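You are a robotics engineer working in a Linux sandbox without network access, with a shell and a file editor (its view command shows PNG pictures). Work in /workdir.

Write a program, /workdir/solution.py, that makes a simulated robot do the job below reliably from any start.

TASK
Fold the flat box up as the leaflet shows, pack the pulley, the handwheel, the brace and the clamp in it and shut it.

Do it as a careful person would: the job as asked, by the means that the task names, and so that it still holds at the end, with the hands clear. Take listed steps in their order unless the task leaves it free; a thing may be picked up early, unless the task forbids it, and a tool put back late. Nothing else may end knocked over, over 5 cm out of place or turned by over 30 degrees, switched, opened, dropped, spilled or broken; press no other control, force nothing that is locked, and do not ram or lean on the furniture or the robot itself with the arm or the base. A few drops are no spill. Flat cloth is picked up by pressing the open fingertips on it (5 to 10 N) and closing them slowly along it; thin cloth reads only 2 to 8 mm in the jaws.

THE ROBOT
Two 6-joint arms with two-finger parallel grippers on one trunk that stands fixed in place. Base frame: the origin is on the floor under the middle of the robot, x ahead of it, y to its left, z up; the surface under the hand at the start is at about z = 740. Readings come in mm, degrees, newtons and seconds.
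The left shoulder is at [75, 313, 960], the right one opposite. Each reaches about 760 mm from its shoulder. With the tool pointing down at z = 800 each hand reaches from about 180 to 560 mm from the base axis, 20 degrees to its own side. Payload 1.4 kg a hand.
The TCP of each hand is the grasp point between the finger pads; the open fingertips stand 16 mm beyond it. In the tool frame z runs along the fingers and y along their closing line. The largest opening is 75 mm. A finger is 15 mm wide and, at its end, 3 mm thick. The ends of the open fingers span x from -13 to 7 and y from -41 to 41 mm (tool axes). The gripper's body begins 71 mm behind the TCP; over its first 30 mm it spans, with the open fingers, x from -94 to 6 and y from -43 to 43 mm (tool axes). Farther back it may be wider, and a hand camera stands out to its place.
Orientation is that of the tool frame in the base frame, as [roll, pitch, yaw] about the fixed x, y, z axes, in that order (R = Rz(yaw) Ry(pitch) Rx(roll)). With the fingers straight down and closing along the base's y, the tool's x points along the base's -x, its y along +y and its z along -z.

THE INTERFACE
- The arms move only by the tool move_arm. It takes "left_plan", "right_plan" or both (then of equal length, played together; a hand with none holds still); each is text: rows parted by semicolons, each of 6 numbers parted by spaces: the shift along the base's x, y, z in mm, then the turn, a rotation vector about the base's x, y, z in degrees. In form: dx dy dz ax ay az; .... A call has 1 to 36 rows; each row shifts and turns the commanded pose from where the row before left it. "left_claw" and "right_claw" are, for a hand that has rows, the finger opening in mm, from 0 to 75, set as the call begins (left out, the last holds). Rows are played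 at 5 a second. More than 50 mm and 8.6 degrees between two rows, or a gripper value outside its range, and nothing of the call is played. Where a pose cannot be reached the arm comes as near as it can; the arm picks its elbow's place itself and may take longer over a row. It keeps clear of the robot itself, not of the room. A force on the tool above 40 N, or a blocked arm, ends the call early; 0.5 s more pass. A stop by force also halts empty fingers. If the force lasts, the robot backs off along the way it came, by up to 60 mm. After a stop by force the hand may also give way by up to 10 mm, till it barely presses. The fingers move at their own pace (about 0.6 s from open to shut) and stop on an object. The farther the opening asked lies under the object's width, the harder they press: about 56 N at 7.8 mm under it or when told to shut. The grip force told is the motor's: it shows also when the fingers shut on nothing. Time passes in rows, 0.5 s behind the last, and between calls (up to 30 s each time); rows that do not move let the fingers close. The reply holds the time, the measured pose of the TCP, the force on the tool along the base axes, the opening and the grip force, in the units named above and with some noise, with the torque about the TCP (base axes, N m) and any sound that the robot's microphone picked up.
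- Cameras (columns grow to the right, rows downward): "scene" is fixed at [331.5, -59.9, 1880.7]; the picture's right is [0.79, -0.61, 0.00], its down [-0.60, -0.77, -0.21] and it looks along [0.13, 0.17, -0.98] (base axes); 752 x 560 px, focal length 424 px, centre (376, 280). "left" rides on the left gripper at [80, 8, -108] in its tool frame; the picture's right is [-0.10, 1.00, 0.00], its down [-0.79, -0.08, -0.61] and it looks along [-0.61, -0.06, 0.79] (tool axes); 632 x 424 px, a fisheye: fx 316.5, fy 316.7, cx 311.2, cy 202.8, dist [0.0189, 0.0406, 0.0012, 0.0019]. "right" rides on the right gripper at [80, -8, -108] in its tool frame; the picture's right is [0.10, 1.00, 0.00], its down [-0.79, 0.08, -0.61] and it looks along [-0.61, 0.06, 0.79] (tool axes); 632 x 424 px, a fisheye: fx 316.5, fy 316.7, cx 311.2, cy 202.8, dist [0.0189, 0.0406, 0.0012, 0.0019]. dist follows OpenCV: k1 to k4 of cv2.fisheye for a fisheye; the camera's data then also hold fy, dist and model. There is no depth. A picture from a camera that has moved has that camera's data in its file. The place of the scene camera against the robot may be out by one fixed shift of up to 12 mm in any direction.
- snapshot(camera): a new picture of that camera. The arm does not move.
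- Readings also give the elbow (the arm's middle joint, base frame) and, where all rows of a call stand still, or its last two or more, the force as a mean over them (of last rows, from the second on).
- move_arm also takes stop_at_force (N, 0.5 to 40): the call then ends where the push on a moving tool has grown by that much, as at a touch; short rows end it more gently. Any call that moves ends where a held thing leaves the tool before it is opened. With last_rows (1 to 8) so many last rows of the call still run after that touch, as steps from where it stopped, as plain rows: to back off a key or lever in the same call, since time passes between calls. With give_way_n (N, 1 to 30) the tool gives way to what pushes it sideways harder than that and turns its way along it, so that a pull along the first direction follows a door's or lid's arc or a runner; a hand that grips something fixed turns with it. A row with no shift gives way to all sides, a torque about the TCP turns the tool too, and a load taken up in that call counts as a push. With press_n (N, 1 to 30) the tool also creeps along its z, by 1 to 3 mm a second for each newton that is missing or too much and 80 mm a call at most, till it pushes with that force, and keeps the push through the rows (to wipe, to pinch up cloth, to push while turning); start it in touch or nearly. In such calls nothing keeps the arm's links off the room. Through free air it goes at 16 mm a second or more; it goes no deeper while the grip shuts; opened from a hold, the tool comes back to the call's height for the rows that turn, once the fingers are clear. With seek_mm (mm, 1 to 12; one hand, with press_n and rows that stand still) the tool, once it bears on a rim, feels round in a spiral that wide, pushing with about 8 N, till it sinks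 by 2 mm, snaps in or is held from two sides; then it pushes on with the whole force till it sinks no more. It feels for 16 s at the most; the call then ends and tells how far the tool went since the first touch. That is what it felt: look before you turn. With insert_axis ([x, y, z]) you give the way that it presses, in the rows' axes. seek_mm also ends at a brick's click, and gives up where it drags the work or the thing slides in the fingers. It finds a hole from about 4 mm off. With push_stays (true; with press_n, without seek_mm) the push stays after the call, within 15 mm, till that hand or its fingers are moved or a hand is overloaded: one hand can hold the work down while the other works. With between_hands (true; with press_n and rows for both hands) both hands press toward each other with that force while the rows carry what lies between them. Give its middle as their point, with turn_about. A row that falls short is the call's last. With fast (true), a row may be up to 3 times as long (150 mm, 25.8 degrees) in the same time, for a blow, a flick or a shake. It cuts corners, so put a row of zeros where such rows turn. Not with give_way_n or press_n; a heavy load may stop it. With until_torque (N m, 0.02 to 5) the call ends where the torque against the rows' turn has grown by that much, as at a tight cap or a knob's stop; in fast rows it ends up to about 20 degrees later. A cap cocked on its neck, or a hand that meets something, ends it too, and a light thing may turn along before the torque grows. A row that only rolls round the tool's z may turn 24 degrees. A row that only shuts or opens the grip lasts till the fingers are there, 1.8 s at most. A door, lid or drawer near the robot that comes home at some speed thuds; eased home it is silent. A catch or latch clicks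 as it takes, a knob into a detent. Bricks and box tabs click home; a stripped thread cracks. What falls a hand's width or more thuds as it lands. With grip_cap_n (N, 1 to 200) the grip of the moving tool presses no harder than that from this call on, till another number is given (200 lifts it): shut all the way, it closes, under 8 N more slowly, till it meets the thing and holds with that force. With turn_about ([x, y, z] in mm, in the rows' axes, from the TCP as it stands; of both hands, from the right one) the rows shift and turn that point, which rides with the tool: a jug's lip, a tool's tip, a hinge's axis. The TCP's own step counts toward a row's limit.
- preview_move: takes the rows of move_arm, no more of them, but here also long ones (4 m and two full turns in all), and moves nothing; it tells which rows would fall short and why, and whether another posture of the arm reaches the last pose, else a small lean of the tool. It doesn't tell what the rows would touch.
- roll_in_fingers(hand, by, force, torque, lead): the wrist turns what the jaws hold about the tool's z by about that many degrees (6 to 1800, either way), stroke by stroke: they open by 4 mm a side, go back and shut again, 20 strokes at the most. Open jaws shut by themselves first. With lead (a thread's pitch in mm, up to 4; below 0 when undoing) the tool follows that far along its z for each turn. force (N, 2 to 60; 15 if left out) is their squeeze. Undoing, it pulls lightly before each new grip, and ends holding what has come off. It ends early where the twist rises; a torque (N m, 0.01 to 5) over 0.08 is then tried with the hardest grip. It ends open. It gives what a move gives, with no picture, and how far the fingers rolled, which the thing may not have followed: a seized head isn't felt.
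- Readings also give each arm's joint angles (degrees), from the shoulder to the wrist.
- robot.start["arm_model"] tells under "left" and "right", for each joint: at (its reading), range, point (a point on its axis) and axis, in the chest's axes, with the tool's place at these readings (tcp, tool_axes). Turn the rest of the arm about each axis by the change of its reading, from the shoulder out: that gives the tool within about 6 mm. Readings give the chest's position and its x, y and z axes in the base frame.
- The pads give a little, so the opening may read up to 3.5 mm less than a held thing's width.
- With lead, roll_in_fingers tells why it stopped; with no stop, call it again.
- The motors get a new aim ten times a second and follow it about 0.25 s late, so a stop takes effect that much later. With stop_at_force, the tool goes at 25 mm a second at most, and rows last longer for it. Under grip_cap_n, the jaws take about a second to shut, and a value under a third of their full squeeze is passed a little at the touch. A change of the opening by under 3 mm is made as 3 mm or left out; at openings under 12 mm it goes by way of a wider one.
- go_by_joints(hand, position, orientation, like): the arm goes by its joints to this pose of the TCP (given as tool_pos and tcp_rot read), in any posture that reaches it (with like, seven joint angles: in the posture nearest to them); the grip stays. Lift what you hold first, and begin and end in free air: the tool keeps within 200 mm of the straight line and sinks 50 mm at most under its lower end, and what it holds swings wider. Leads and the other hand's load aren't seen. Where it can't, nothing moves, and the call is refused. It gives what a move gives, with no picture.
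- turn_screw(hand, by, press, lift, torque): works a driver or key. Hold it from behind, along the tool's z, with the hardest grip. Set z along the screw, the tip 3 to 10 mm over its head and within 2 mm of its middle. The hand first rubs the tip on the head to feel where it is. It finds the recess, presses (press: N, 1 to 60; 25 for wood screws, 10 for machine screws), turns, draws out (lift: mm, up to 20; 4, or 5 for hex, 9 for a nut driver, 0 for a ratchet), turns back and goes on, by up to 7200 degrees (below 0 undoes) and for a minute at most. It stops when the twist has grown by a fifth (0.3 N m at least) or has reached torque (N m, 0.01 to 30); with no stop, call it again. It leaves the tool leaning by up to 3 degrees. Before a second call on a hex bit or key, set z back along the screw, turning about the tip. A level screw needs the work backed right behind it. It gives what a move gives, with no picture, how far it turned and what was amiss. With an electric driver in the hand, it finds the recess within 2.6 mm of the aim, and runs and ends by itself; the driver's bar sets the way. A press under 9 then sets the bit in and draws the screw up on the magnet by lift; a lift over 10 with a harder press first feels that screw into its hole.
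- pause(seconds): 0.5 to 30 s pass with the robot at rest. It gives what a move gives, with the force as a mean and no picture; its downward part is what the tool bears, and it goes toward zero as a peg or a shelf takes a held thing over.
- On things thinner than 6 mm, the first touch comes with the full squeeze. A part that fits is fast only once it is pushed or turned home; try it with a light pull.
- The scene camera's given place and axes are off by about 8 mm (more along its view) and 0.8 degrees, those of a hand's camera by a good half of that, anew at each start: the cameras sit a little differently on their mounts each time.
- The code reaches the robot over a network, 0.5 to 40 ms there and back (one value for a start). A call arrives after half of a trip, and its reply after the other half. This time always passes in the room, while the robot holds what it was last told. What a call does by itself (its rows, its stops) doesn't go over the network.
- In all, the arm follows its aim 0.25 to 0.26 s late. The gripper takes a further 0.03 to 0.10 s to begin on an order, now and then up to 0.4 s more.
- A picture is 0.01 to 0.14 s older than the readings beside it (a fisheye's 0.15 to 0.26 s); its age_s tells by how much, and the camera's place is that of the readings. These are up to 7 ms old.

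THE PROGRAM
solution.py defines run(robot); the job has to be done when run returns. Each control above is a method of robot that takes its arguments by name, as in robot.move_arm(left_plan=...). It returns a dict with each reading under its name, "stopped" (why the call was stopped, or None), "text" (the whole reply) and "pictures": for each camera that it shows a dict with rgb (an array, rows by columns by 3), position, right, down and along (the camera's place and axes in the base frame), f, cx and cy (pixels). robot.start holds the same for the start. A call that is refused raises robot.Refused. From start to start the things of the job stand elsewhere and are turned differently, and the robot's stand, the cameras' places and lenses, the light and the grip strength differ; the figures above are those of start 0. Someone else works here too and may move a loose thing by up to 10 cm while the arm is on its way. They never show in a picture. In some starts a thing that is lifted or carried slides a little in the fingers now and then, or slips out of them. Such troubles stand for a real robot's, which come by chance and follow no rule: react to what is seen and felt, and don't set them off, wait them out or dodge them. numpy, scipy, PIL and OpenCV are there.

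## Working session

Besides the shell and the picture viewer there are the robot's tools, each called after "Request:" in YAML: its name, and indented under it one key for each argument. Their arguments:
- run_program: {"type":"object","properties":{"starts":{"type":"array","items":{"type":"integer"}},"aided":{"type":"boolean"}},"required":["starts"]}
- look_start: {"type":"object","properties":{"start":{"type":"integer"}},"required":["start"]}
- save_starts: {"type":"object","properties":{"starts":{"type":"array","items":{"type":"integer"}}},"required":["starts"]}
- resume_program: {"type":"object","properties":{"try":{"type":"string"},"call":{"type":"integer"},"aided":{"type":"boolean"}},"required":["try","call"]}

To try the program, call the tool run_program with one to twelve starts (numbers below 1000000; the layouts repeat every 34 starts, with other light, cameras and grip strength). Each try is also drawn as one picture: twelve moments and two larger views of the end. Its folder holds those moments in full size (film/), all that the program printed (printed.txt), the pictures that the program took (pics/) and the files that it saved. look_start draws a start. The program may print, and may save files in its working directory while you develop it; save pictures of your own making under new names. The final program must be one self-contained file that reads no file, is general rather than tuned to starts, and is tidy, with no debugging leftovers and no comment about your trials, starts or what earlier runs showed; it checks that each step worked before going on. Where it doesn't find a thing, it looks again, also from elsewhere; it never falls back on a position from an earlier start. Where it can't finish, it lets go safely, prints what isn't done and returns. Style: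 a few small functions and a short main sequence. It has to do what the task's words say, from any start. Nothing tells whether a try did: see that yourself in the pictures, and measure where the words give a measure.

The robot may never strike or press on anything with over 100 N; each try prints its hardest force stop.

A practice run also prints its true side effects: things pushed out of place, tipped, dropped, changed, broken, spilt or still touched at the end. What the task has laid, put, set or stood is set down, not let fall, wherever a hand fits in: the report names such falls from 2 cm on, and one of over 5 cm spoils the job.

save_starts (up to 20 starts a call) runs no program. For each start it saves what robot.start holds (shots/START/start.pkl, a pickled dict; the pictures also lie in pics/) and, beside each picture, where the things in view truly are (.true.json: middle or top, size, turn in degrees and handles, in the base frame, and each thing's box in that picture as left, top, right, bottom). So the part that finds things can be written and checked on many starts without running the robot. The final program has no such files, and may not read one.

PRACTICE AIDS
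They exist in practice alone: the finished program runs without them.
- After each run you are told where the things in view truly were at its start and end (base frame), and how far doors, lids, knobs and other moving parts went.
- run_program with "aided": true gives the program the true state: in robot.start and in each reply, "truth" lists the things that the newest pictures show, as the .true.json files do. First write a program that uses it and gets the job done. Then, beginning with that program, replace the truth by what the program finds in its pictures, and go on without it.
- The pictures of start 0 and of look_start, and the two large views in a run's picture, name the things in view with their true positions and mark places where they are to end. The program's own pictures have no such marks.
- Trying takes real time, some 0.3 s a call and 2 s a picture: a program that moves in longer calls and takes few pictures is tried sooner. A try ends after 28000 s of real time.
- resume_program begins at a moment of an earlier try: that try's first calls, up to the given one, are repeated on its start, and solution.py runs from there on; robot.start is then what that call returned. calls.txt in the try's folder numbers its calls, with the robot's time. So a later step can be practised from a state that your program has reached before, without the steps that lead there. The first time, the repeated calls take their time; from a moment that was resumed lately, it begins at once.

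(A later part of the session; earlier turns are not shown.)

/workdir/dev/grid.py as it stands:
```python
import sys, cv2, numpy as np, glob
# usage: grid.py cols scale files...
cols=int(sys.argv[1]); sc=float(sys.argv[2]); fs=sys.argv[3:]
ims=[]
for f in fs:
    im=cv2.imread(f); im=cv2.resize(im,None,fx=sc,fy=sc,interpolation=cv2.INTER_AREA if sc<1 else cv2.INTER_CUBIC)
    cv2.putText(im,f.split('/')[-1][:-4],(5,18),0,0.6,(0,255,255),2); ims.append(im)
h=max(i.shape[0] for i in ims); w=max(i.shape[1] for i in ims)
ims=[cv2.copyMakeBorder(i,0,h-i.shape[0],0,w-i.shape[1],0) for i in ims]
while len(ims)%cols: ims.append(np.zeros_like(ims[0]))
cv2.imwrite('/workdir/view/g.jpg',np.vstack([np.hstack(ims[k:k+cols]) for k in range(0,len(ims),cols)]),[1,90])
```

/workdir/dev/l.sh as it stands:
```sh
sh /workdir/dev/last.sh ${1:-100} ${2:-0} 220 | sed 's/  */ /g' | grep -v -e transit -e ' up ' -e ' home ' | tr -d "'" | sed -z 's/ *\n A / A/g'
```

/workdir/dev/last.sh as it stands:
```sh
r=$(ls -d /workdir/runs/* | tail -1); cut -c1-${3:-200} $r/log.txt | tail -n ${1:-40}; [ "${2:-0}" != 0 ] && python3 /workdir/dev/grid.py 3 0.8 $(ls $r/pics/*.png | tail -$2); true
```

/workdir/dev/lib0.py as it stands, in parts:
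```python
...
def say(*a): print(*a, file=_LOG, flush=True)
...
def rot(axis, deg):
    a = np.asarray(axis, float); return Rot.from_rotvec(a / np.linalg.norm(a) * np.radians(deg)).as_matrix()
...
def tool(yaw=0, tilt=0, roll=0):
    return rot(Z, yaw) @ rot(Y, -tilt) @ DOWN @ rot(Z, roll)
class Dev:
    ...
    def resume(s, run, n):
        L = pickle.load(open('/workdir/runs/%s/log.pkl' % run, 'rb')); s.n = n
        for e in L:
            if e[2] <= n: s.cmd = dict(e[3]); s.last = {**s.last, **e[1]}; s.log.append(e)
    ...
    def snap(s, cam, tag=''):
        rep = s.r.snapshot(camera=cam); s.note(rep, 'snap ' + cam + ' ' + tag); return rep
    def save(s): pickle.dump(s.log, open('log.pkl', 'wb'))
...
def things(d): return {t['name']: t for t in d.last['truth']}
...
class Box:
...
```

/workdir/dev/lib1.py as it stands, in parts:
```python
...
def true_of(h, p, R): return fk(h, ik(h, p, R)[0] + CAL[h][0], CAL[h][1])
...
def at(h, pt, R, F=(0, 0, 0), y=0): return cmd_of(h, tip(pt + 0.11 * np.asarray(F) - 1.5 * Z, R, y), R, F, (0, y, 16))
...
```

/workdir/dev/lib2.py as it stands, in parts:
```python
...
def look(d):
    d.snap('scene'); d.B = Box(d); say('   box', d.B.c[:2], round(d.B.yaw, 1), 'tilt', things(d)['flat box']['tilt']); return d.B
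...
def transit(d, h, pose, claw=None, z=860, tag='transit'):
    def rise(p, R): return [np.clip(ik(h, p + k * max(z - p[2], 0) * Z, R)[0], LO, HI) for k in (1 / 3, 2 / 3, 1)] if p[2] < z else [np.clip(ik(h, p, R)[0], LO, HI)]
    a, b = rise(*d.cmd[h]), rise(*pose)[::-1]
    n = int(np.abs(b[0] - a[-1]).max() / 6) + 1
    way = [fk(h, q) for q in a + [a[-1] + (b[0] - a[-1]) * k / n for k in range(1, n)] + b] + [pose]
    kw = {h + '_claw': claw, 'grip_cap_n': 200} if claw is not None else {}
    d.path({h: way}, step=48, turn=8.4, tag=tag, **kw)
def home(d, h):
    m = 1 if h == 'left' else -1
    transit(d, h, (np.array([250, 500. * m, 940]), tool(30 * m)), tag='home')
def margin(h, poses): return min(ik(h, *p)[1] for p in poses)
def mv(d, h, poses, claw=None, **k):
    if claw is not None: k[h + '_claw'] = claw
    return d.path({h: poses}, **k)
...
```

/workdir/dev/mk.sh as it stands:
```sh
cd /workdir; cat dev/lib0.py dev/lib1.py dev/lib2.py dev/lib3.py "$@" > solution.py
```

Request:
resume_program:
  try: "024_start5"
  call: 8
  aided: true

```text
start 5: the program crashed; ended at 112 s after 43 calls; force stops 1, the hardest at 40 N; side effects: flatbox lid is still touched; picture: runs/033_start5/film.png
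truly, at the start (base frame, mm): flat box middle [483.0, -30.0, 741.0], turned 174.0 degrees; pulley middle [395.0, 237.0, 753.0], turned 27.0 degrees; flat box inside top [483.0, -31.0, 743.0], turned 174.0 degrees; handwheel middle [465.0, 272.0, 753.0], turned 37.0 degrees; brace middle [360.0, 306.0, 753.0], turned 19.0 degrees; clamp middle [429.0, 342.0, 753.0], turned 52.0 degrees; order tray middle [412.0, 289.0, 745.0], turned 27.0 degrees; flat box right side middle [363.0, -16.0, 741.0], turned to 0.0 degrees (shut 90.0, open 0.0); flat box right back ear middle [351.0, -123.0, 741.0], turned to 0.0 degrees (shut 90.0, open 0.0); flat box right front ear middle [375.0, 93.0, 741.0], turned to -0.0 degrees (shut 90.0, open 0.0); flat box right lid wing middle [349.0, -230.0, 741.0], turned to 0.0 degrees (shut 90.0, open 0.0); flat box inner wall middle [501.0, 132.0, 741.0], turned to 0.0 degrees (shut 90.0, open 0.0); flat box back wall middle [471.0, -137.0, 741.0], turned to -0.0 degrees (shut 90.0, open 0.0); flat box wall top middle [498.0, 105.0, 741.0], turned to -0.0 degrees (shut 90.0, open 0.0); flat box front wall middle [495.0, 78.0, 741.0], turned to -0.0 degrees (shut 90.0, open 0.0); flat box lid middle [459.0, -240.0, 741.0], turned to 0.0 degrees (shut 90.0, open 0.0)
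truly, at the end (base frame, mm): flat box middle [384.0, -129.0, 742.0], turned 173.0 degrees; pulley middle [395.0, 237.0, 753.0], turned 27.0 degrees; flat box inside top [383.0, -131.0, 743.0], turned 173.0 degrees; handwheel middle [465.0, 272.0, 753.0], turned 37.0 degrees; brace middle [360.0, 306.0, 753.0], turned 19.0 degrees; clamp middle [429.0, 342.0, 753.0], turned 52.0 degrees; flat box left lid wing middle [467.0, -355.0, 742.0], turned to 0.3 degrees (shut 90.0, open 0.0); flat box lid middle [358.0, -339.0, 741.0], turned to 0.0 degrees (shut 90.0, open 0.0); flat box lid flap middle [346.0, -437.0, 742.0], turned to 0.2 degrees (shut 90.0, open 0.0); flat box left back ear middle [489.0, -251.0, 748.0], turned to 0.2 degrees (shut 90.0, open 0.0); flat box back wall middle [370.0, -237.0, 741.0], turned to -0.0 degrees (shut 90.0, open 0.0); flat box right lid wing middle [248.0, -329.0, 742.0], turned to 0.1 degrees (shut 90.0, open 0.0); flat box right back ear middle [251.0, -222.0, 742.0], turned to 0.4 degrees (shut 90.0, open 0.0); flat box left side middle [503.0, -144.0, 748.0], turned to 14.4 degrees (shut 90.0, open 0.0); folded teal t-shirt middle [470.0, -637.0, 750.0], turned -91.0 degrees; folded teal t-shirt middle [461.0, -641.0, 771.0], turned -89.0 degrees
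truly, parts that move: flat box right side turns from 90 (shut) to 0 (open) degrees: 0 at the start, 0 to 0.4 on the way, 0.3 at the end; flat box right back ear turns from 90 (shut) to 0 (open) degrees: 0 at the start, 0 to 0.4 on the way, 0.4 at the end; flat box right front ear turns from 90 (shut) to 0 (open) degrees: -0 at the start, -0 to 0.4 on the way, 0.3 at the end; flat box right lid wing turns from 90 (shut) to 0 (open) degrees: 0 at the start, 0 to 0.1 on the way, 0.1 at the end; flat box inner wall turns from 90 (shut) to 0 (open) degrees: 0 at the start, 0 to 0 on the way, -0 at the end; flat box back wall turns from 90 (shut) to 0 (open) degrees: -0 at the start, -0.1 to 0.2 on the way, -0 at the end; flat box wall top turns from 90 (shut) to 0 (open) degrees: -0 at the start, -0 to -0 on the way, -0 at the end; flat box front wall turns from 90 (shut) to 0 (open) degrees: -0 at the start, -0 to 0.6 on the way, 0.2 at the end
Traceback (most recent call last):
  File "solution.py", line 188, in run
    crease(d, B, B(-93.5, 227, 0), -B.R[:, 0], 38.3, 'fw'); home(d, 'right'); B = look(d)
    ~~~~~~^^^^^^^^^^^^^^^^^^^^^^^^^^^^^^^^^^^^^^^^^^^^^^^^
  File "solution.py", line 175, in crease
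    tilt(top, top, flat(top) + 3, int((W() - flat(top)) / 1.5) + 2, 10, 'close', more=0)
    ~~~~^^^^^^^^^^^^^^^^^^^^^^^^^^^^^^^^^^^^^^^^^^^^^^^^^^^^^^^^^^^^^^^^^^^^^^^^^^^^^^^^
  File "solution.py", line 158, in tilt
    w1 = W(); go([pose(a, 3, p0 + (p1 - p0) * k, -(w1 + (w - w1) * k) / 2, fx, -f) for k in np.linspace(0, 1, n + 1)[1:]], min(75, w - more), tag=tag, grip_cap_n=cap); say('      A', round(finger(-1)))
                                                                                            ~~~~~~~~~~~^^^^^^^^^^^^^
ValueError: Number of samples, -1, must be non-negative.
```

```bash
cd /workdir; sh dev/l.sh 200
```

```text
far margin 30 lean 0 90
10 far touch r tip [-111 28 0] F [ 6 1 -3] w 74.9 g 0 
11 far touch r tip [-102 28 0] F [ 9 4 -2] w 74.9 g 0 
12 far pin r tip [-104 30 -3] F [ 5 2 -19] w 74.9 g 0 
13 far pinch r tip [-105 30 -3] F [ 3 2 -19] w 71.3 g 10 A-22
14 far lift r tip [-99 29 6] F [ 2 1 -22] w 67.0 g 11 {left side: 27.2} A-24
15 far rel r tip [-109 29 -4] F [ -1 0 -24] w 74.9 g 0 {left side: 7.6}
16 far pinch r tip [-105 30 -5] F [ 4 1 -24] w 65.5 g 12 A-19
17 far lift STOP r tip [-106 29 12] F [-3 -3 -4] w 56.2 g 0 stopped in row 12 (right hand): the force on the tool passed its limit at 40 N ( {left side: 14.4} A-12
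18 far try r tip [-93 30 6] F [ 6 -1 -22] w 45.0 g 0 A-18
19 far close r tip [-86 30 3] F [ 7 -2 -18] w 28.4 g 0 A-18
20 far curl r tip [-72 28 3] F [ 7 0 -18] w 19.8 g 0 A-26
21 far curl r tip [-70 29 2] F [ 4 -1 -21] w 15.1 g 0 A-26
22 far release r tip [-95 31 26] F [-5 -3 -1] w 74.9 g 0 
 box [ 377. -124.] 174.0 tilt 0
near margin 14 lean 0 -90
27 near touch r tip [111 33 -2] F [-2 0 -8] w 74.5 g 0 
28 near touch r tip [101 34 -3] F [ -5 0 -10] w 74.5 g 0 
29 near pin r tip [104 34 -4] F [ -5 0 -28] w 74.5 g 0 
30 near pinch r tip [98 34 -4] F [ -2 3 -24] w 61.6 g 14 A-23
31 near lift r tip [94 34 5] F [ -2 0 -30] w 55.1 g 0 A-23
32 near rel r tip [107 36 -5] F [ -1 0 -28] w 74.9 g 0 
33 near pinch r tip [99 35 -5] F [ -3 2 -29] w 60.1 g 19 A-21
34 near lift r tip [89 34 8] F [ 1 2 -30] w 44.3 g 0 A-22
35 near try r tip [84 33 6] F [ -1 0 -32] w 32.0 g 0 A-21
36 near close r tip [82 33 5] F [ 0 1 -32] w 28.1 g 0 A-21
37 near curl r tip [77 32 6] F [ 7 2 -26] w 19.4 g 0 A-21
38 near curl r tip [75 32 4] F [ 1 0 -27] w 15.1 g 0 A-21
39 near release r tip [113 30 25] F [3 2 2] w 74.5 g 0 
 box [ 388. -131.] 174.0 tilt 0
fw margin 23 lean 0 -90
44 fw touch r tip [-87 227 -1] F [ 5 -1 -8] w 74.5 g 0 
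45 fw pin r tip [-83 227 -3] F [ 2 0 -26] w 74.5 g 0 {left lid wing: 1.7}
46 fw pinch r tip [-76 225 -4] F [ 1 -3 -28] w 59.8 g 6 A-40
47 fw lift r tip [-69 227 5] F [ 2 0 -25] w 53.3 g 0 A-42
48 fw rel r tip [-84 225 -4] F [ 2 -4 -31] w 74.9 g 0 
49 fw pinch r tip [-76 225 -5] F [ 1 -3 -29] w 59.4 g 1 A-40
50 fw lift r tip [-64 226 7] F [ 6 2 -14] w 44.3 g 0 A-41
51 fw try r tip [-59 227 4] F [ 6 0 -15] w 32.4 g 0 A-42
```

```bash
cd /workdir; cp dev/lib3.py dev/old_crease3.py; cat > dev/lib3.py <<'E'
def pin(d, h, P, yaw, F=18, w=60, tmin=0):
    for t in range(tmin, 50, 5):
        R = tool(yaw, t)
        if margin(h, [at(h, P, R, -F * Z), at(h, P + 60 * Z, R)]) > 12: break
    say('pin tilt', t)
    transit(d, h, at(h, P + 25 * Z, R), w)
    mv(d, h, [at(h, P, R)] + [at(h, P, R, -F * k / 3 * Z) for k in (1, 2, 3)], step=8, tag='pin')
    return lambda: mv(d, h, [at(h, P, R), at(h, P + 70 * Z, R)], step=15, tag='unpin up ')
def sweep(d, H, u, L, top, name, h='right', w=50, push=6, phi=-6, cam=None):
    v = np.cross(Z, u); yaw = np.degrees(np.arctan2(u[1], u[0])); r = L - 13
    def pose(x, z, fx=0, fz=0): return at(h, H + x * u + z * Z, R, fx * u + fz * Z, y=s * w / 2)
    def edge(th):
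        e = np.radians(th); return pose(L * np.cos(e), L * np.sin(e), -push, th / 20)
    def face(th):
        e = np.radians(th); f = .25 * np.radians(.445 * th + 6) / r * 1e3
        return pose(r * np.cos(e) + 1.5 * np.sin(e), 1.5 + r * np.sin(e) - 1.5 * np.cos(e), -f * np.sin(e), f * np.cos(e))
    opts = []
    for lean in (0, -10, 10, -20, 20, -30, 30):
        for k in (90, -90):
            R = rot(v, -phi) @ rot(u, lean) @ tool(yaw + k); s = np.sign(R[:, 1] @ u)
            m = margin(h, [pose(L + 12, 0), pose(L + 12, 40), edge(0), face(90), face(top)])
            opts.append((min(m, 8) - abs(lean) / 30 + m / 1e3, m, lean, k, R, s))
    _, m, lean, k, R, s = max(opts, key=lambda o: o[0]); say(name, 'margin', round(m), 'lean', lean, k)
    go = lambda poses, claw=None, tag='', **k: mv(d, h, poses, claw, tag=name + ' ' + tag, **k)
    transit(d, h, pose(L + 12, 25), w)
    go([pose(L + 12, 4), pose(L + 12, -1, 0, -3), pose(L, -1, -2, -3), pose(L, -1, -push - 2, -3)], tag='touch', step=7, hold=1)
    go([edge(th) for th in (0, 5, 10, 15, 20)], tag='lift', step=4)
    go([edge(th) for th in (30, 40)] + [pose(15, r - 2, -5, 0), face(90)], tag='rise', step=8)
    go([face(th) for th in np.linspace(100, top, 6)], tag='over', step=8, hold=1)
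    go([pose(r * np.cos(np.radians(th)) + 2, 3 + r * np.sin(np.radians(th))) for th in np.linspace(top - 15, 70, 5)] + [pose(r, 80)], tag='back', step=15)
E
cat > dev/e11.py <<'E'
def run(robot):
    d = Dev(robot); d.resume('024_start5', 8); d.B = B = Box(d); x, y = B.R[:, 0], B.R[:, 1]
    un = pin(d, 'left', B(30, -60, 3), B.yaw + 110, tmin=20)
    sweep(d, B(-96.5, 40, 0), -x, 48.2, 140, 'far'); un(); home(d, 'left'); home(d, 'right'); B = look(d)
    un = pin(d, 'left', B(-35, -50, 3), B.yaw + 100, tmin=20)
    sweep(d, B(96.5, 40, 0), x, 48.2, 140, 'near'); un(); home(d, 'left'); home(d, 'right'); B = look(d)
    un = pin(d, 'left', B(0, 70, 3), B.yaw + 100, tmin=20)
    sweep(d, B(-93.5, 220, 0), -x, 38.3, 178, 'fw')
    sweep(d, B(93.5, 220, 0), x, 38.3, 178, 'nw')
    sweep(d, B(0, 290, 0), y, 39.2, 178, 'flap'); un(); home(d, 'left'); home(d, 'right'); B = look(d)
    d.save()
E
sh dev/mk.sh dev/e11.py
```

```text
(no output)
```

Request:
resume_program:
  try: "024_start5"
  call: 8
  aided: true

```text
start 5: the program ran to its end; ended at 168 s after 48 calls; force stops 0; side effects: none; picture: runs/034_start5/film.png
truly, at the start (base frame, mm): flat box middle [483.0, -30.0, 741.0], turned 174.0 degrees; pulley middle [395.0, 237.0, 753.0], turned 27.0 degrees; flat box inside top [483.0, -31.0, 743.0], turned 174.0 degrees; handwheel middle [465.0, 272.0, 753.0], turned 37.0 degrees; brace middle [360.0, 306.0, 753.0], turned 19.0 degrees; clamp middle [429.0, 342.0, 753.0], turned 52.0 degrees; order tray middle [412.0, 289.0, 745.0], turned 27.0 degrees; flat box right side middle [363.0, -16.0, 741.0], turned to 0.0 degrees (shut 90.0, open 0.0); flat box right back ear middle [351.0, -123.0, 741.0], turned to 0.0 degrees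 (shut 90.0, open 0.0); flat box right front ear middle [375.0, 93.0, 741.0], turned to -0.0 degrees (shut 90.0, open 0.0); flat box right lid wing middle [349.0, -230.0, 741.0], turned to 0.0 degrees (shut 90.0, open 0.0); flat box inner wall middle [501.0, 132.0, 741.0], turned to 0.0 degrees (shut 90.0, open 0.0); flat box back wall middle [471.0, -137.0, 741.0], turned to -0.0 degrees (shut 90.0, open 0.0); flat box wall top middle [498.0, 105.0, 741.0], turned to -0.0 degrees (shut 90.0, open 0.0); flat box front wall middle [495.0, 78.0, 741.0], turned to -0.0 degrees (shut 90.0, open 0.0); flat box lid middle [459.0, -240.0, 741.0], turned to 0.0 degrees (shut 90.0, open 0.0)
truly, at the end (base frame, mm): flat box middle [391.0, -119.0, 741.0], turned -171.0 degrees; pulley middle [395.0, 237.0, 753.0], turned 27.0 degrees; flat box inside top [391.0, -120.0, 743.0], turned -171.0 degrees; handwheel middle [465.0, 272.0, 753.0], turned 37.0 degrees; brace middle [360.0, 306.0, 753.0], turned 19.0 degrees; clamp middle [429.0, 342.0, 753.0], turned 52.0 degrees; flat box right lid wing middle [316.0, -348.0, 742.0], turned to 0.1 degrees (shut 90.0, open 0.0); flat box lid flap middle [440.0, -425.0, 742.0], turned to 0.1 degrees (shut 90.0, open 0.0); folded teal t-shirt middle [461.0, -641.0, 771.0], turned -89.0 degrees; folded teal t-shirt middle [470.0, -637.0, 750.0], turned -91.0 degrees; flat box lid middle [424.0, -327.0, 742.0], turned to -0.0 degrees (shut 90.0, open 0.0); order tray middle [412.0, 289.0, 745.0], turned 27.0 degrees; flat box right back ear middle [289.0, -244.0, 742.0], turned to 0.4 degrees (shut 90.0, open 0.0); flat box back wall middle [408.0, -226.0, 742.0], turned to 0.0 degrees (shut 90.0, open 0.0); flat box left lid wing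 middle [534.0, -313.0, 742.0], turned to 1.2 degrees (shut 90.0, open 0.0); flat box right side middle [272.0, -138.0, 742.0], turned to 0.3 degrees (shut 90.0, open 0.0)
truly, parts that move: flat box right side turns from 90 (shut) to 0 (open) degrees: 0 at the start, 0 to 0.4 on the way, 0.3 at the end; flat box right back ear turns from 90 (shut) to 0 (open) degrees: 0 at the start, 0 to 0.4 on the way, 0.4 at the end; flat box right front ear turns from 90 (shut) to 0 (open) degrees: -0 at the start, -0 to -0 on the way, 0 at the end; flat box right lid wing turns from 90 (shut) to 0 (open) degrees: 0 at the start, 0 to 3.4 on the way, 0.1 at the end; flat box inner wall turns from 90 (shut) to 0 (open) degrees: 0 at the start, 0 to 0 on the way, 0 at the end; flat box back wall turns from 90 (shut) to 0 (open) degrees: -0 at the start, -0 to 7.8 on the way, 0 at the end; flat box wall top turns from 90 (shut) to 0 (open) degrees: -0 at the start, -0 to -0 on the way, 0 at the end; flat box front wall turns from 90 (shut) to 0 (open) degrees: -0 at the start, -0 to 0.7 on the way, 0.4 at the end
```

```bash
cd /workdir; sh dev/l.sh 200
```

```text
pin tilt 20
10 pin l tip [ 32 -62 0] F [ -2 1 -22] w 60.1 g 0 
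far margin 13 lean 0 -90
12 far touch r tip [-114 40 0] F [ 9 0 -5] w 50.4 g 3 
13 far lift r tip [-89 44 19] F [4 0 1] w 50.0 g 0 
14 far rise r tip [-45 44 38] F [3 2 0] w 50.0 g 0 
15 far over STOP r tip [-40 45 37] F [3 1 1] w 50.0 g 0 [right hand out of reach, approached as far as the arm can: row 2 (row 2: the arm would meet the other arm; short by 3.0 mm and 0.0 degrees)] 
16 far back r tip [-106 38 83] F [-5 -2 1] w 50.0 g 0 
 box [ 395. -127.] 174.0 tilt 0
pin tilt 20
22 pin l tip [-33 -52 0] F [ -3 1 -22] w 60.1 g 0 
near margin 40 lean 0 -90
24 near touch r tip [115 36 1] F [-7 0 -1] w 50.4 g 2 
25 near lift r tip [97 31 21] F [1 0 2] w 50.0 g 0 
26 near rise STOP r tip [80 32 38] F [-1 -1 0] w 50.0 g 0 [right hand out of reach, approached as far as the arm can: row 6 (row 6: the arm would meet the other arm; short by 6.0 mm and 0.0 degrees)] 
27 near over STOP r tip [80 32 38] F [-1 -2 -1] w 50.0 g 0 [right hand out of reach, approached as far as the arm can: row 1 (row 1: the arm would meet the other arm; short by 7.0 mm and 0.0 degrees)] 
28 near back STOP r tip [80 32 38] F [-1 -1 0] w 50.0 g 0 [right hand out of reach, approached as far as the arm can: row 1 (row 1: the arm would meet the other arm; short by 14.0 mm and 2.0 degrees)] 
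 box [ 396. -127.] 174.0 tilt 0
pin tilt 30
34 pin l tip [ 2 66 -1] F [ -3 3 -24] w 59.8 g 0 
fw margin 21 lean 0 90
36 fw touch r tip [-102 220 1] F [ 7 0 -5] w 50.4 g 2 
37 fw lift r tip [-103 220 14] F [9 1 3] w 50.4 g 2 {back wall: 4.0, lid: 1.6}
38 fw rise r tip [-31 223 31] F [-4 1 -1] w 50.0 g 0 
39 fw over r tip [-22 217 4] F [ -1 2 -15] w 49.7 g 0 
40 fw back r tip [-95 220 79] F [-1 0 2] w 50.0 g 0 
nw margin 20 lean 0 90
42 nw touch r tip [ 97 226 0] F [-7 -2 -1] w 50.4 g 3 
43 nw lift r tip [ 97 225 14] F [-5 -3 4] w 50.4 g 2 
44 nw rise r tip [ 63 231 28] F [-8 -4 0] w 50.4 g 3 {right lid wing: 3.4, back wall: 7.8, lid: 5.2}
45 nw over r tip [ 47 236 -1] F [-2 -5 -9] w 50.0 g 1 
46 nw back r tip [ 93 222 80] F [1 0 1] w 50.0 g 0 
flap margin 39 lean 0 90
48 flap touch r tip [ -3 304 1] F [ 3 -6 -6] w 50.4 g 2 
49 flap lift r tip [ 3 287 15] F [1 0 1] w 50.0 g 0 
50 flap rise r tip [ 2 246 31] F [ 4 -2 2] w 50.0 g 0 
51 flap over r tip [ -7 233 3] F [ -2 1 -14] w 49.7 g 0 
52 flap back r tip [ -2 290 80] F [0 0 0] w 50.0 g 0 
 box [ 391. -119.] -171.0 tilt 0
```

View /workdir/runs/034_start5/film.png

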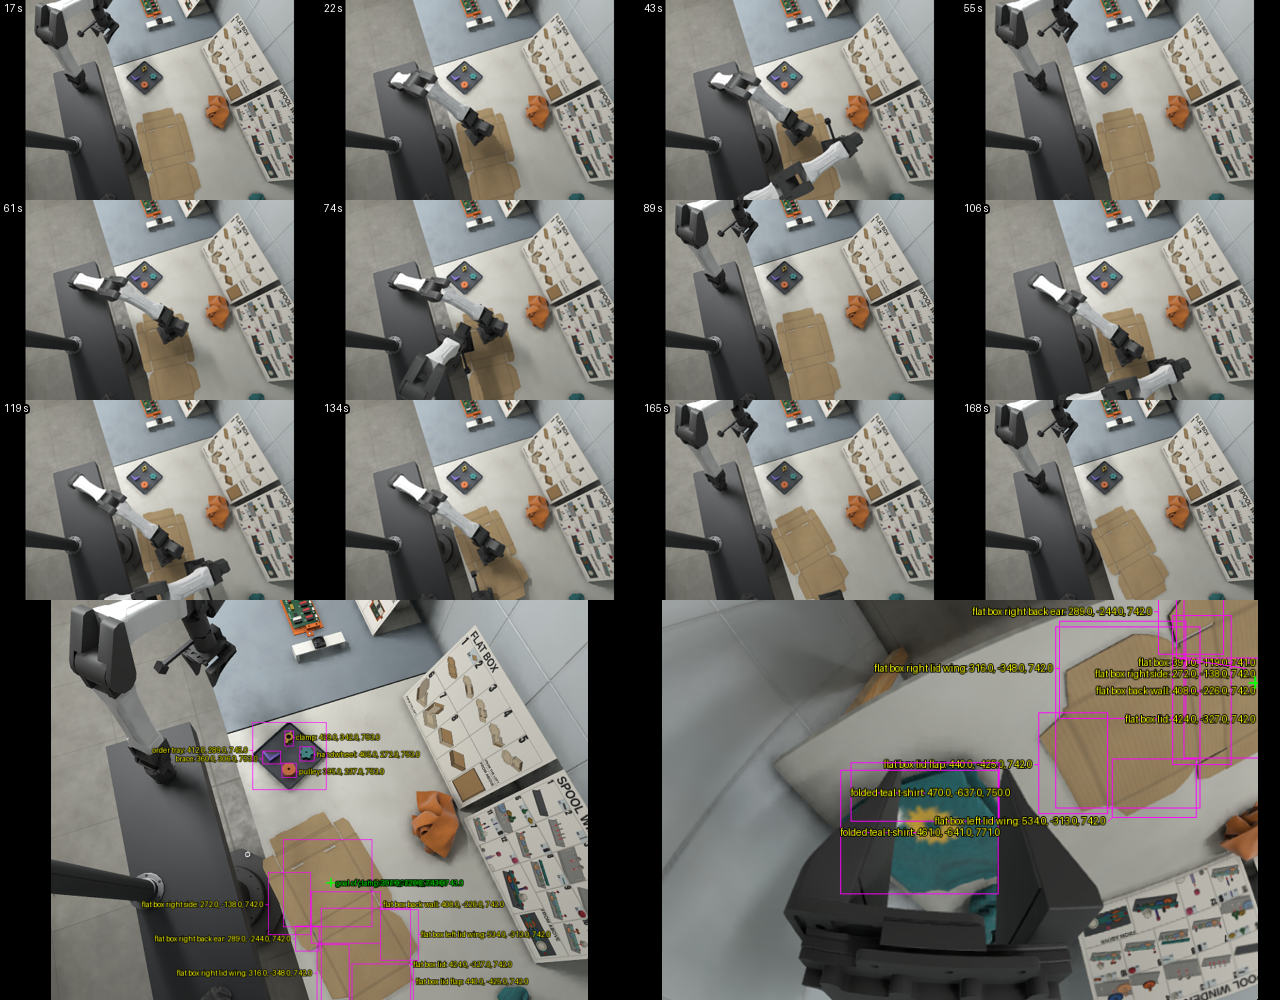

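```bash
cd /workdir; cat > dev/e12.py <<'E'
def run(robot):
    d = Dev(robot); d.resume('024_start5', 8); d.B = B = Box(d); x, y = B.R[:, 0], B.R[:, 1]
    un = pin(d, 'left', B(30, -60, 3), B.yaw + 110, tmin=20)
    Dev.show = lambda *a: None
    h = 'right'; L = 48.2; w = 50; u = -x; H = B(-96.5, 45, 0); v = np.cross(Z, u); yaw = np.degrees(np.arctan2(u[1], u[0]))
    first = True
    for phi in (-12, -6, 0, 4):
        for push, fz in ((4, -2), (7, -2), (7, -6), (11, -4)):
            R = rot(v, -phi) @ tool(yaw + 90); s = np.sign(R[:, 1] @ u)
            def pose(x, z, fx=0, fz=0): return at(h, H + x * u + z * Z, R, fx * u + fz * Z, y=s * w / 2)
            def Bp():
                p, Q = true_of(h, *d.pose(h)); t = p + Q @ [0, s * w / 2, 16] - H; f = -np.array(d.last[h + '_contact_force'])
                return '(%.1f %.1f) F %.0f %.0f g%.1f phi %.1f' % (t @ u, t[2], f @ u, f[2], d.last[h + '_grip_force'], np.degrees(np.arcsin(Q[:, 2] @ u)))
            if first: transit(d, h, pose(L + 12, 25), w); first = False
            mv(d, h, [pose(L + 14, 12), pose(L + 14, 3), pose(L + 14, -1, 0, fz), pose(L, -1, -2, fz), pose(L, -1, -push, fz)], step=7, hold=1); a = Bp()
            if push == 7 and fz == -2: d.snap('right')
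            mv(d, h, [pose(L, 1, -push, 0), pose(L, 6, -push, 1)], step=2, hold=1)
            say(phi, push, fz, '|', a, '|', Bp(), '|', things(d).get('flat box left side', {}).get('now'))
            mv(d, h, [pose(L + 14, 12)], step=10)
    d.save()
E
sh dev/mk.sh dev/e12.py
```

```text
(no output)
```

Request:
resume_program:
  try: "024_start5"
  call: 8
  aided: true

```text
start 5: the program ran to its end; ended at 144 s after 55 calls; force stops 0; side effects: flatbox is still touched; flatbox left side is still touched; picture: runs/035_start5/film.png
truly, at the start (base frame, mm): flat box middle [483.0, -30.0, 741.0], turned 174.0 degrees; pulley middle [395.0, 237.0, 753.0], turned 27.0 degrees; flat box inside top [483.0, -31.0, 743.0], turned 174.0 degrees; handwheel middle [465.0, 272.0, 753.0], turned 37.0 degrees; brace middle [360.0, 306.0, 753.0], turned 19.0 degrees; clamp middle [429.0, 342.0, 753.0], turned 52.0 degrees; order tray middle [412.0, 289.0, 745.0], turned 27.0 degrees; flat box right side middle [363.0, -16.0, 741.0], turned to 0.0 degrees (shut 90.0, open 0.0); flat box right back ear middle [351.0, -123.0, 741.0], turned to 0.0 degrees (shut 90.0, open 0.0); flat box right front ear middle [375.0, 93.0, 741.0], turned to -0.0 degrees (shut 90.0, open 0.0); flat box right lid wing middle [349.0, -230.0, 741.0], turned to 0.0 degrees (shut 90.0, open 0.0); flat box inner wall middle [501.0, 132.0, 741.0], turned to 0.0 degrees (shut 90.0, open 0.0); flat box back wall middle [471.0, -137.0, 741.0], turned to -0.0 degrees (shut 90.0, open 0.0); flat box wall top middle [498.0, 105.0, 741.0], turned to -0.0 degrees (shut 90.0, open 0.0); flat box front wall middle [495.0, 78.0, 741.0], turned to -0.0 degrees (shut 90.0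, open 0.0); flat box lid middle [459.0, -240.0, 741.0], turned to 0.0 degrees (shut 90.0, open 0.0)
truly, at the end (base frame, mm): flat box middle [395.0, -127.0, 741.0], turned 173.0 degrees; pulley middle [395.0, 237.0, 753.0], turned 27.0 degrees; flat box inside top [395.0, -129.0, 743.0], turned 173.0 degrees; handwheel middle [465.0, 272.0, 753.0], turned 37.0 degrees; brace middle [360.0, 306.0, 753.0], turned 19.0 degrees; clamp middle [429.0, 342.0, 753.0], turned 52.0 degrees; flat box left side middle [515.0, -141.0, 741.0], turned to -0.0 degrees (shut 90.0, open 0.0); flat box front wall middle [407.0, -20.0, 742.0], turned to 0.1 degrees (shut 90.0, open 0.0); flat box left back ear middle [502.0, -248.0, 742.0], turned to 0.5 degrees (shut 90.0, open 0.0); flat box wall top middle [410.0, 7.0, 742.0], turned to 0.0 degrees (shut 90.0, open 0.0); flat box right front ear middle [288.0, -4.0, 742.0], turned to -0.0 degrees (shut 90.0, open 0.0); flat box inner wall middle [413.0, 34.0, 742.0], turned to -0.0 degrees (shut 90.0, open 0.0); flat box right side middle [275.0, -114.0, 742.0], turned to 0.3 degrees (shut 90.0, open 0.0); flat box back wall middle [383.0, -235.0, 742.0], turned to 0.1 degrees (shut 90.0, open 0.0); flat box left front ear middle [527.0, -32.0, 742.0], turned to 0.2 degrees (shut 90.0, open 0.0); flat box left lid wing middle [480.0, -353.0, 742.0], turned to 0.0 degrees (shut 90.0, open 0.0)
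truly, parts that move: flat box right side turns from 90 (shut) to 0 (open) degrees: 0 at the start, 0 to 0.3 on the way, 0.3 at the end; flat box right back ear turns from 90 (shut) to 0 (open) degrees: 0 at the start, 0 to 0.4 on the way, 0.4 at the end; flat box right front ear turns from 90 (shut) to 0 (open) degrees: -0 at the start, -0 to -0 on the way, -0 at the end; flat box right lid wing turns from 90 (shut) to 0 (open) degrees: 0 at the start, 0 to 0.1 on the way, 0.1 at the end; flat box inner wall turns from 90 (shut) to 0 (open) degrees: 0 at the start, 0 to 0 on the way, -0 at the end; flat box back wall turns from 90 (shut) to 0 (open) degrees: -0 at the start, -0 to 0.1 on the way, 0.1 at the end; flat box wall top turns from 90 (shut) to 0 (open) degrees: -0 at the start, -0 to -0 on the way, 0 at the end; flat box front wall turns from 90 (shut) to 0 (open) degrees: -0 at the start, -0 to 0.1 on the way, 0.1 at the end
```

```bash
cd /workdir; sh dev/l.sh 200; python3 dev/grid.py 2 1 $(ls $(ls -d runs/* | tail -1)/pics/*right.png | tail -4)
```

```text
pin tilt 20
10 pin l tip [ 32 -62 0] F [ -2 1 -23] w 60.1 g 0 
-12 4 -2 | (31.3 -0.4) F 3 -10 g0.4 phi -12.6 | (21.9 2.3) F -2 -0 g0.1 phi -14.5 | -0.0
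-12 7 -2 | (36.0 -0.9) F 2 -10 g1.1 phi -11.3 | (7.2 0.7) F -1 -8 g0.0 phi -16.4 | -0.0
-12 7 -6 | (6.9 -2.6) F -5 -18 g0.4 phi -17.0 | (7.7 0.8) F -7 -6 g1.1 phi -16.1 | -0.0
-12 11 -4 | (6.7 -2.7) F -8 -19 g1.8 phi -16.2 | (1.2 -1.2) F -10 -12 g2.5 phi -16.2 | -0.0
-6 4 -2 | (6.6 -2.7) F -3 -21 g0.0 phi -11.5 | (7.2 -0.4) F -4 -10 g0.1 phi -11.3 | -0.0
-6 7 -2 | (12.6 -3.6) F -7 -22 g1.1 phi -9.9 | (15.2 -1.4) F -3 -12 g1.9 phi -9.8 | -0.0
-6 7 -6 | (12.2 -5.2) F -6 -26 g0.3 phi -10.3 | (15.1 -1.2) F -4 -12 g1.3 phi -9.8 | -0.0
-6 11 -4 | (10.9 -5.8) F -11 -25 g2.6 phi -10.5 | (12.5 -2.2) F -5 -12 g3.0 phi -10.1 | -0.0
0 4 -2 | (14.8 -4.4) F 0 -24 g0.1 phi -4.0 | (16.8 -1.4) F -2 -13 g0.2 phi -3.4 | -0.0
0 7 -2 | (13.5 -4.7) F -2 -25 g0.3 phi -4.3 | (15.6 -1.6) F -6 -12 g1.7 phi -3.6 | -0.0
0 7 -6 | (12.2 -7.3) F -1 -26 g1.1 phi -4.4 | (15.8 -2.0) F -2 -15 g1.4 phi -3.7 | -0.0
0 11 -4 | (10.7 -7.9) F -4 -24 g1.9 phi -4.8 | (12.8 -3.4) F -8 -16 g3.0 phi -4.6 | -0.0
4 4 -2 | (15.7 -4.5) F -3 -28 g0.1 phi -0.2 | (17.9 -1.0) F -2 -17 g0.1 phi 0.5 | 0.1
4 7 -2 | (13.2 -5.7) F -5 -26 g0.1 phi -0.7 | (15.2 -2.3) F -7 -16 g0.1 phi -0.2 | 0.1
4 7 -6 | (11.6 -8.9) F -6 -28 g0.0 phi -1.3 | (15.0 -2.4) F -7 -16 g0.1 phi -0.4 | 0.1
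4 11 -4 | (10.5 -8.6) F -11 -28 g0.1 phi -1.0 | (13.4 -3.4) F -6 -17 g0.1 phi -0.6 | 0.1
```

View /workdir/view/g.jpg

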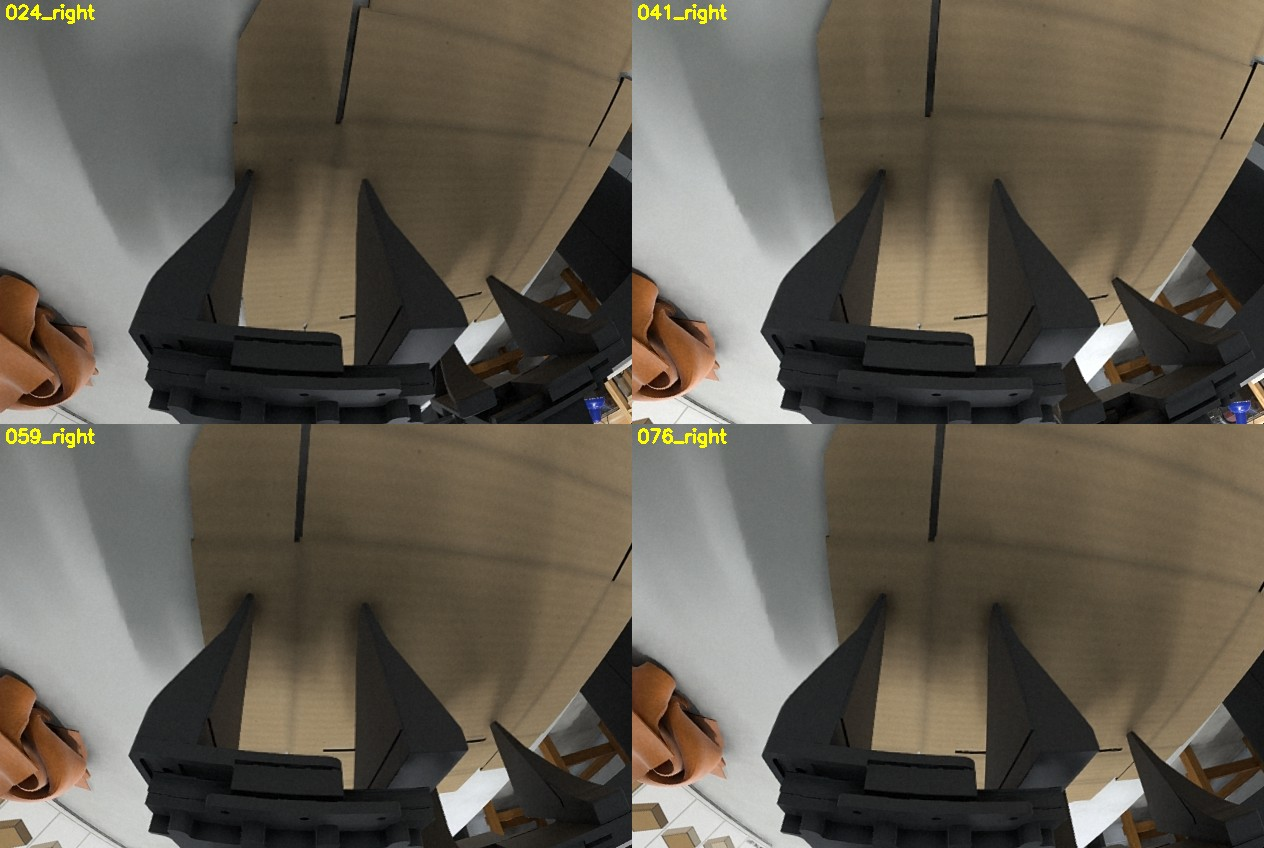

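```bash
cd /workdir; cat > dev/e12.py <<'E'
def run(robot):
    d = Dev(robot); d.resume('024_start5', 8); d.B = B = Box(d); x, y = B.R[:, 0], B.R[:, 1]
    un = pin(d, 'left', B(30, -60, 3), B.yaw + 110, tmin=20)
    Dev.show = lambda *a: None
    h = 'right'; L = 48.2; w = 50; u = -x; H = B(-96.5, 45, 0); v = np.cross(Z, u); yaw = np.degrees(np.arctan2(u[1], u[0]))
    first = True
    for phi, fz in ((-12, -2), (-5, -2), (-5, -6), (0, -3)):
        R = rot(v, -phi) @ tool(yaw + 90); s = np.sign(R[:, 1] @ u)
        def pose(x, z, fx=0, fz=0): return at(h, H + x * u + z * Z, R, fx * u + fz * Z, y=s * w / 2)
        def Bp():
            p, Q = true_of(h, *d.pose(h)); t = p + Q @ [0, s * w / 2, 16] - H; f = -np.array(d.last[h + '_contact_force'])
            return '(%.1f %.1f) F %.0f %.0f g%.1f phi %.1f a %s' % (t @ u, t[2], f @ u, f[2], d.last[h + '_grip_force'], np.degrees(np.arcsin(Q[:, 2] @ u)), things(d).get('flat box left side', {}).get('now'))
        if first: transit(d, h, pose(L + 12, 25), w); first = False
        say('---', phi, fz)
        for a in ((L + 14, 25), (L + 14, 4), (L + 14, -1, 0, fz), (L + 4, -1, -1, fz), (L, -1, -2, fz), (L, -1, -4, fz), (L, -1, -6, fz), (L, 1, -6, 0), (L, 4, -6, 0), (L, 7, -6, 1)):
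            mv(d, h, [pose(*a)], step=5, hold=1); say(a, Bp())
            if a[1:] == (-1, -4, fz): d.snap('right')
        mv(d, h, [pose(L + 5, 30)], step=10)
    d.save()
E
sh dev/mk.sh dev/e12.py
```

```text
(no output)
```

Request:
resume_program:
  try: "024_start5"
  call: 8
  aided: true

```text
start 5: the program ran to its end; ended at 82 s after 51 calls; force stops 0; side effects: flatbox is still touched; picture: runs/036_start5/film.png
truly, at the start (base frame, mm): flat box middle [483.0, -30.0, 741.0], turned 174.0 degrees; pulley middle [395.0, 237.0, 753.0], turned 27.0 degrees; flat box inside top [483.0, -31.0, 743.0], turned 174.0 degrees; handwheel middle [465.0, 272.0, 753.0], turned 37.0 degrees; brace middle [360.0, 306.0, 753.0], turned 19.0 degrees; clamp middle [429.0, 342.0, 753.0], turned 52.0 degrees; order tray middle [412.0, 289.0, 745.0], turned 27.0 degrees; flat box right side middle [363.0, -16.0, 741.0], turned to 0.0 degrees (shut 90.0, open 0.0); flat box right back ear middle [351.0, -123.0, 741.0], turned to 0.0 degrees (shut 90.0, open 0.0); flat box right front ear middle [375.0, 93.0, 741.0], turned to -0.0 degrees (shut 90.0, open 0.0); flat box right lid wing middle [349.0, -230.0, 741.0], turned to 0.0 degrees (shut 90.0, open 0.0); flat box inner wall middle [501.0, 132.0, 741.0], turned to 0.0 degrees (shut 90.0, open 0.0); flat box back wall middle [471.0, -137.0, 741.0], turned to -0.0 degrees (shut 90.0, open 0.0); flat box wall top middle [498.0, 105.0, 741.0], turned to -0.0 degrees (shut 90.0, open 0.0); flat box front wall middle [495.0, 78.0, 741.0], turned to -0.0 degrees (shut 90.0, open 0.0); flat box lid middle [459.0, -240.0, 741.0], turned to 0.0 degrees (shut 90.0, open 0.0)
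truly, at the end (base frame, mm): flat box middle [395.0, -127.0, 741.0], turned 173.0 degrees; pulley middle [395.0, 237.0, 753.0], turned 27.0 degrees; flat box inside top [394.0, -129.0, 743.0], turned 173.0 degrees; handwheel middle [465.0, 272.0, 753.0], turned 37.0 degrees; brace middle [360.0, 306.0, 753.0], turned 19.0 degrees; clamp middle [429.0, 342.0, 753.0], turned 52.0 degrees; flat box front wall middle [407.0, -20.0, 742.0], turned to 0.1 degrees (shut 90.0, open 0.0); flat box left side middle [514.0, -141.0, 741.0], turned to -0.0 degrees (shut 90.0, open 0.0); flat box left back ear middle [502.0, -248.0, 742.0], turned to 0.2 degrees (shut 90.0, open 0.0); flat box wall top middle [410.0, 7.0, 742.0], turned to 0.0 degrees (shut 90.0, open 0.0); flat box right front ear middle [288.0, -4.0, 742.0], turned to 0.0 degrees (shut 90.0, open 0.0); flat box inner wall middle [414.0, 34.0, 742.0], turned to 0.0 degrees (shut 90.0, open 0.0); flat box right side middle [275.0, -113.0, 742.0], turned to 0.3 degrees (shut 90.0, open 0.0); flat box back wall middle [382.0, -235.0, 741.0], turned to 0.0 degrees (shut 90.0, open 0.0); flat box left front ear middle [527.0, -32.0, 742.0], turned to 0.1 degrees (shut 90.0, open 0.0); flat box left lid wing middle [479.0, -353.0, 742.0], turned to 0.0 degrees (shut 90.0, open 0.0)
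truly, parts that move: flat box right side turns from 90 (shut) to 0 (open) degrees: 0 at the start, 0 to 0.3 on the way, 0.3 at the end; flat box right back ear turns from 90 (shut) to 0 (open) degrees: 0 at the start, 0 to 0.4 on the way, 0.4 at the end; flat box right front ear turns from 90 (shut) to 0 (open) degrees: -0 at the start, -0 to -0 on the way, 0 at the end; flat box right lid wing turns from 90 (shut) to 0 (open) degrees: 0 at the start, 0 to 0.1 on the way, 0.1 at the end; flat box inner wall turns from 90 (shut) to 0 (open) degrees: 0 at the start, 0 to 0 on the way, 0 at the end; flat box back wall turns from 90 (shut) to 0 (open) degrees: -0 at the start, -0 to -0 on the way, 0 at the end; flat box wall top turns from 90 (shut) to 0 (open) degrees: -0 at the start, -0 to -0 on the way, 0 at the end; flat box front wall turns from 90 (shut) to 0 (open) degrees: -0 at the start, -0 to 0.1 on the way, 0.1 at the end
```

```bash
cd /workdir; sh dev/l.sh 200; python3 - <<'E'
import cv2,glob,numpy as np
r=sorted(glob.glob('runs/*'))[-1]
fs=sorted(glob.glob(r+'/pics/*right.png'))[-4:]
cv2.imwrite('view/g.jpg',np.hstack([cv2.resize((255*(cv2.imread(f)[135:215,215:285]/255)**.6).astype('uint8'),None,fx=4,fy=4,interpolation=cv2.INTER_CUBIC) for f in fs]))
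E
```

```text
pin tilt 20
10 pin l tip [ 32 -62 0] F [ -2 1 -22] w 60.1 g 0 
--- -12 -2
(62.2, 25) (38.9 19.2) F 8 -1 g0.1 phi -11.2 a 0.3
(62.2, 4) (42.5 1.2) F -6 -3 g0.0 phi -11.2 a -0.0
(62.2, -1, 0, -2) (42.7 -0.8) F 6 -10 g0.0 phi -11.3 a -0.1
(52.2, -1, -1, -2) (40.9 -0.4) F -6 -10 g0.1 phi -11.4 a -0.1
(48.2, -1, -2, -2) (41.9 0.7) F 4 -10 g0.0 phi -10.5 a -0.1
(48.2, -1, -4, -2) (37.4 -0.8) F -5 -11 g0.8 phi -11.4 a -0.1
(48.2, -1, -6, -2) (37.7 -0.4) F 3 -7 g1.6 phi -11.0 a -0.0
(48.2, 1, -6, 0) (32.1 0.7) F -10 -5 g0.9 phi -12.3 a -0.0
(48.2, 4, -6, 0) (18.4 2.1) F 2 -1 g0.1 phi -15.3 a -0.0
(48.2, 7, -6, 1) (13.4 3.5) F -3 1 g0.0 phi -16.2 a -0.0
--- -5 -2
(62.2, 25) (63.1 21.7) F 3 0 g0.1 phi -3.6 a -0.0
(62.2, 4) (62.6 -0.9) F -1 1 g0.0 phi -3.4 a 0.0
(62.2, -1, 0, -2) (63.6 -2.9) F 3 -4 g0.1 phi -3.2 a 0.0
(52.2, -1, -1, -2) (60.6 -1.6) F 1 -6 g0.0 phi -1.6 a 0.0
(48.2, -1, -2, -2) (59.9 -1.2) F -7 -8 g0.0 phi -1.1 a 0.0
(48.2, -1, -4, -2) (59.0 -1.2) F -9 -8 g0.1 phi -0.9 a 0.0
(48.2, -1, -6, -2) (46.6 -3.3) F -7 -7 g1.6 phi -4.0 a 0.0
(48.2, 1, -6, 0) (43.9 -2.2) F -7 -3 g1.6 phi -4.2 a -0.0
(48.2, 4, -6, 0) (44.1 -1.7) F -8 1 g2.0 phi -4.2 a 0.0
(48.2, 7, -6, 1) (44.2 1.0) F -5 2 g1.6 phi -4.3 a 3.2
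--- -5 -6
(62.2, 25) (63.0 21.5) F 5 -0 g0.1 phi -3.3 a 0.5
(62.2, 4) (63.1 1.0) F 1 -2 g0.0 phi -3.4 a 0.5
(62.2, -1, 0, -6) (63.3 -3.7) F 3 -8 g0.0 phi -3.5 a 0.5
(52.2, -1, -1, -6) (59.8 -2.6) F -1 -11 g0.0 phi -2.2 a -0.0
(48.2, -1, -2, -6) (59.3 -1.8) F -8 -9 g0.0 phi -1.5 a -0.0
(48.2, -1, -4, -6) (58.4 -2.1) F -2 -9 g0.1 phi -1.7 a -0.0
(48.2, -1, -6, -6) (57.6 -2.0) F -9 -10 g0.0 phi -1.6 a 0.0
(48.2, 1, -6, 0) (43.7 -2.4) F -0 -1 g1.7 phi -4.8 a -0.0
(48.2, 4, -6, 0) (43.8 -0.5) F -1 2 g2.2 phi -4.8 a 1.7
(48.2, 7, -6, 1) (43.7 1.5) F -4 2 g2.0 phi -4.9 a 4.0
--- 0 -3
(62.2, 25) (63.1 20.5) F -2 1 g0.1 phi 1.4 a 0.6
(62.2, 4) (63.1 1.9) F -1 -2 g0.1 phi 1.4 a -0.0
(62.2, -1, 0, -3) (62.8 0.4) F 1 -9 g0.0 phi 1.4 a -0.0
(52.2, -1, -1, -3) (60.4 2.0) F -5 -12 g0.0 phi 2.9 a -0.0
(48.2, -1, -2, -3) (59.2 2.8) F -6 -12 g0.0 phi 3.8 a -0.0
(48.2, -1, -4, -3) (58.7 2.3) F -2 -10 g0.0 phi 3.5 a 0.0
(48.2, -1, -6, -3) (58.0 2.3) F -9 -11 g0.2 phi 3.6 a 0.0
(48.2, 1, -6, 0) (39.6 0.0) F -8 -3 g1.1 phi -0.6 a -0.0
(48.2, 4, -6, 0) (37.9 0.5) F -6 -3 g1.1 phi -0.9 a -0.0
(48.2, 7, -6, 1) (27.6 1.4) F 0 -1 g0.4 phi -3.4 a -0.0
```

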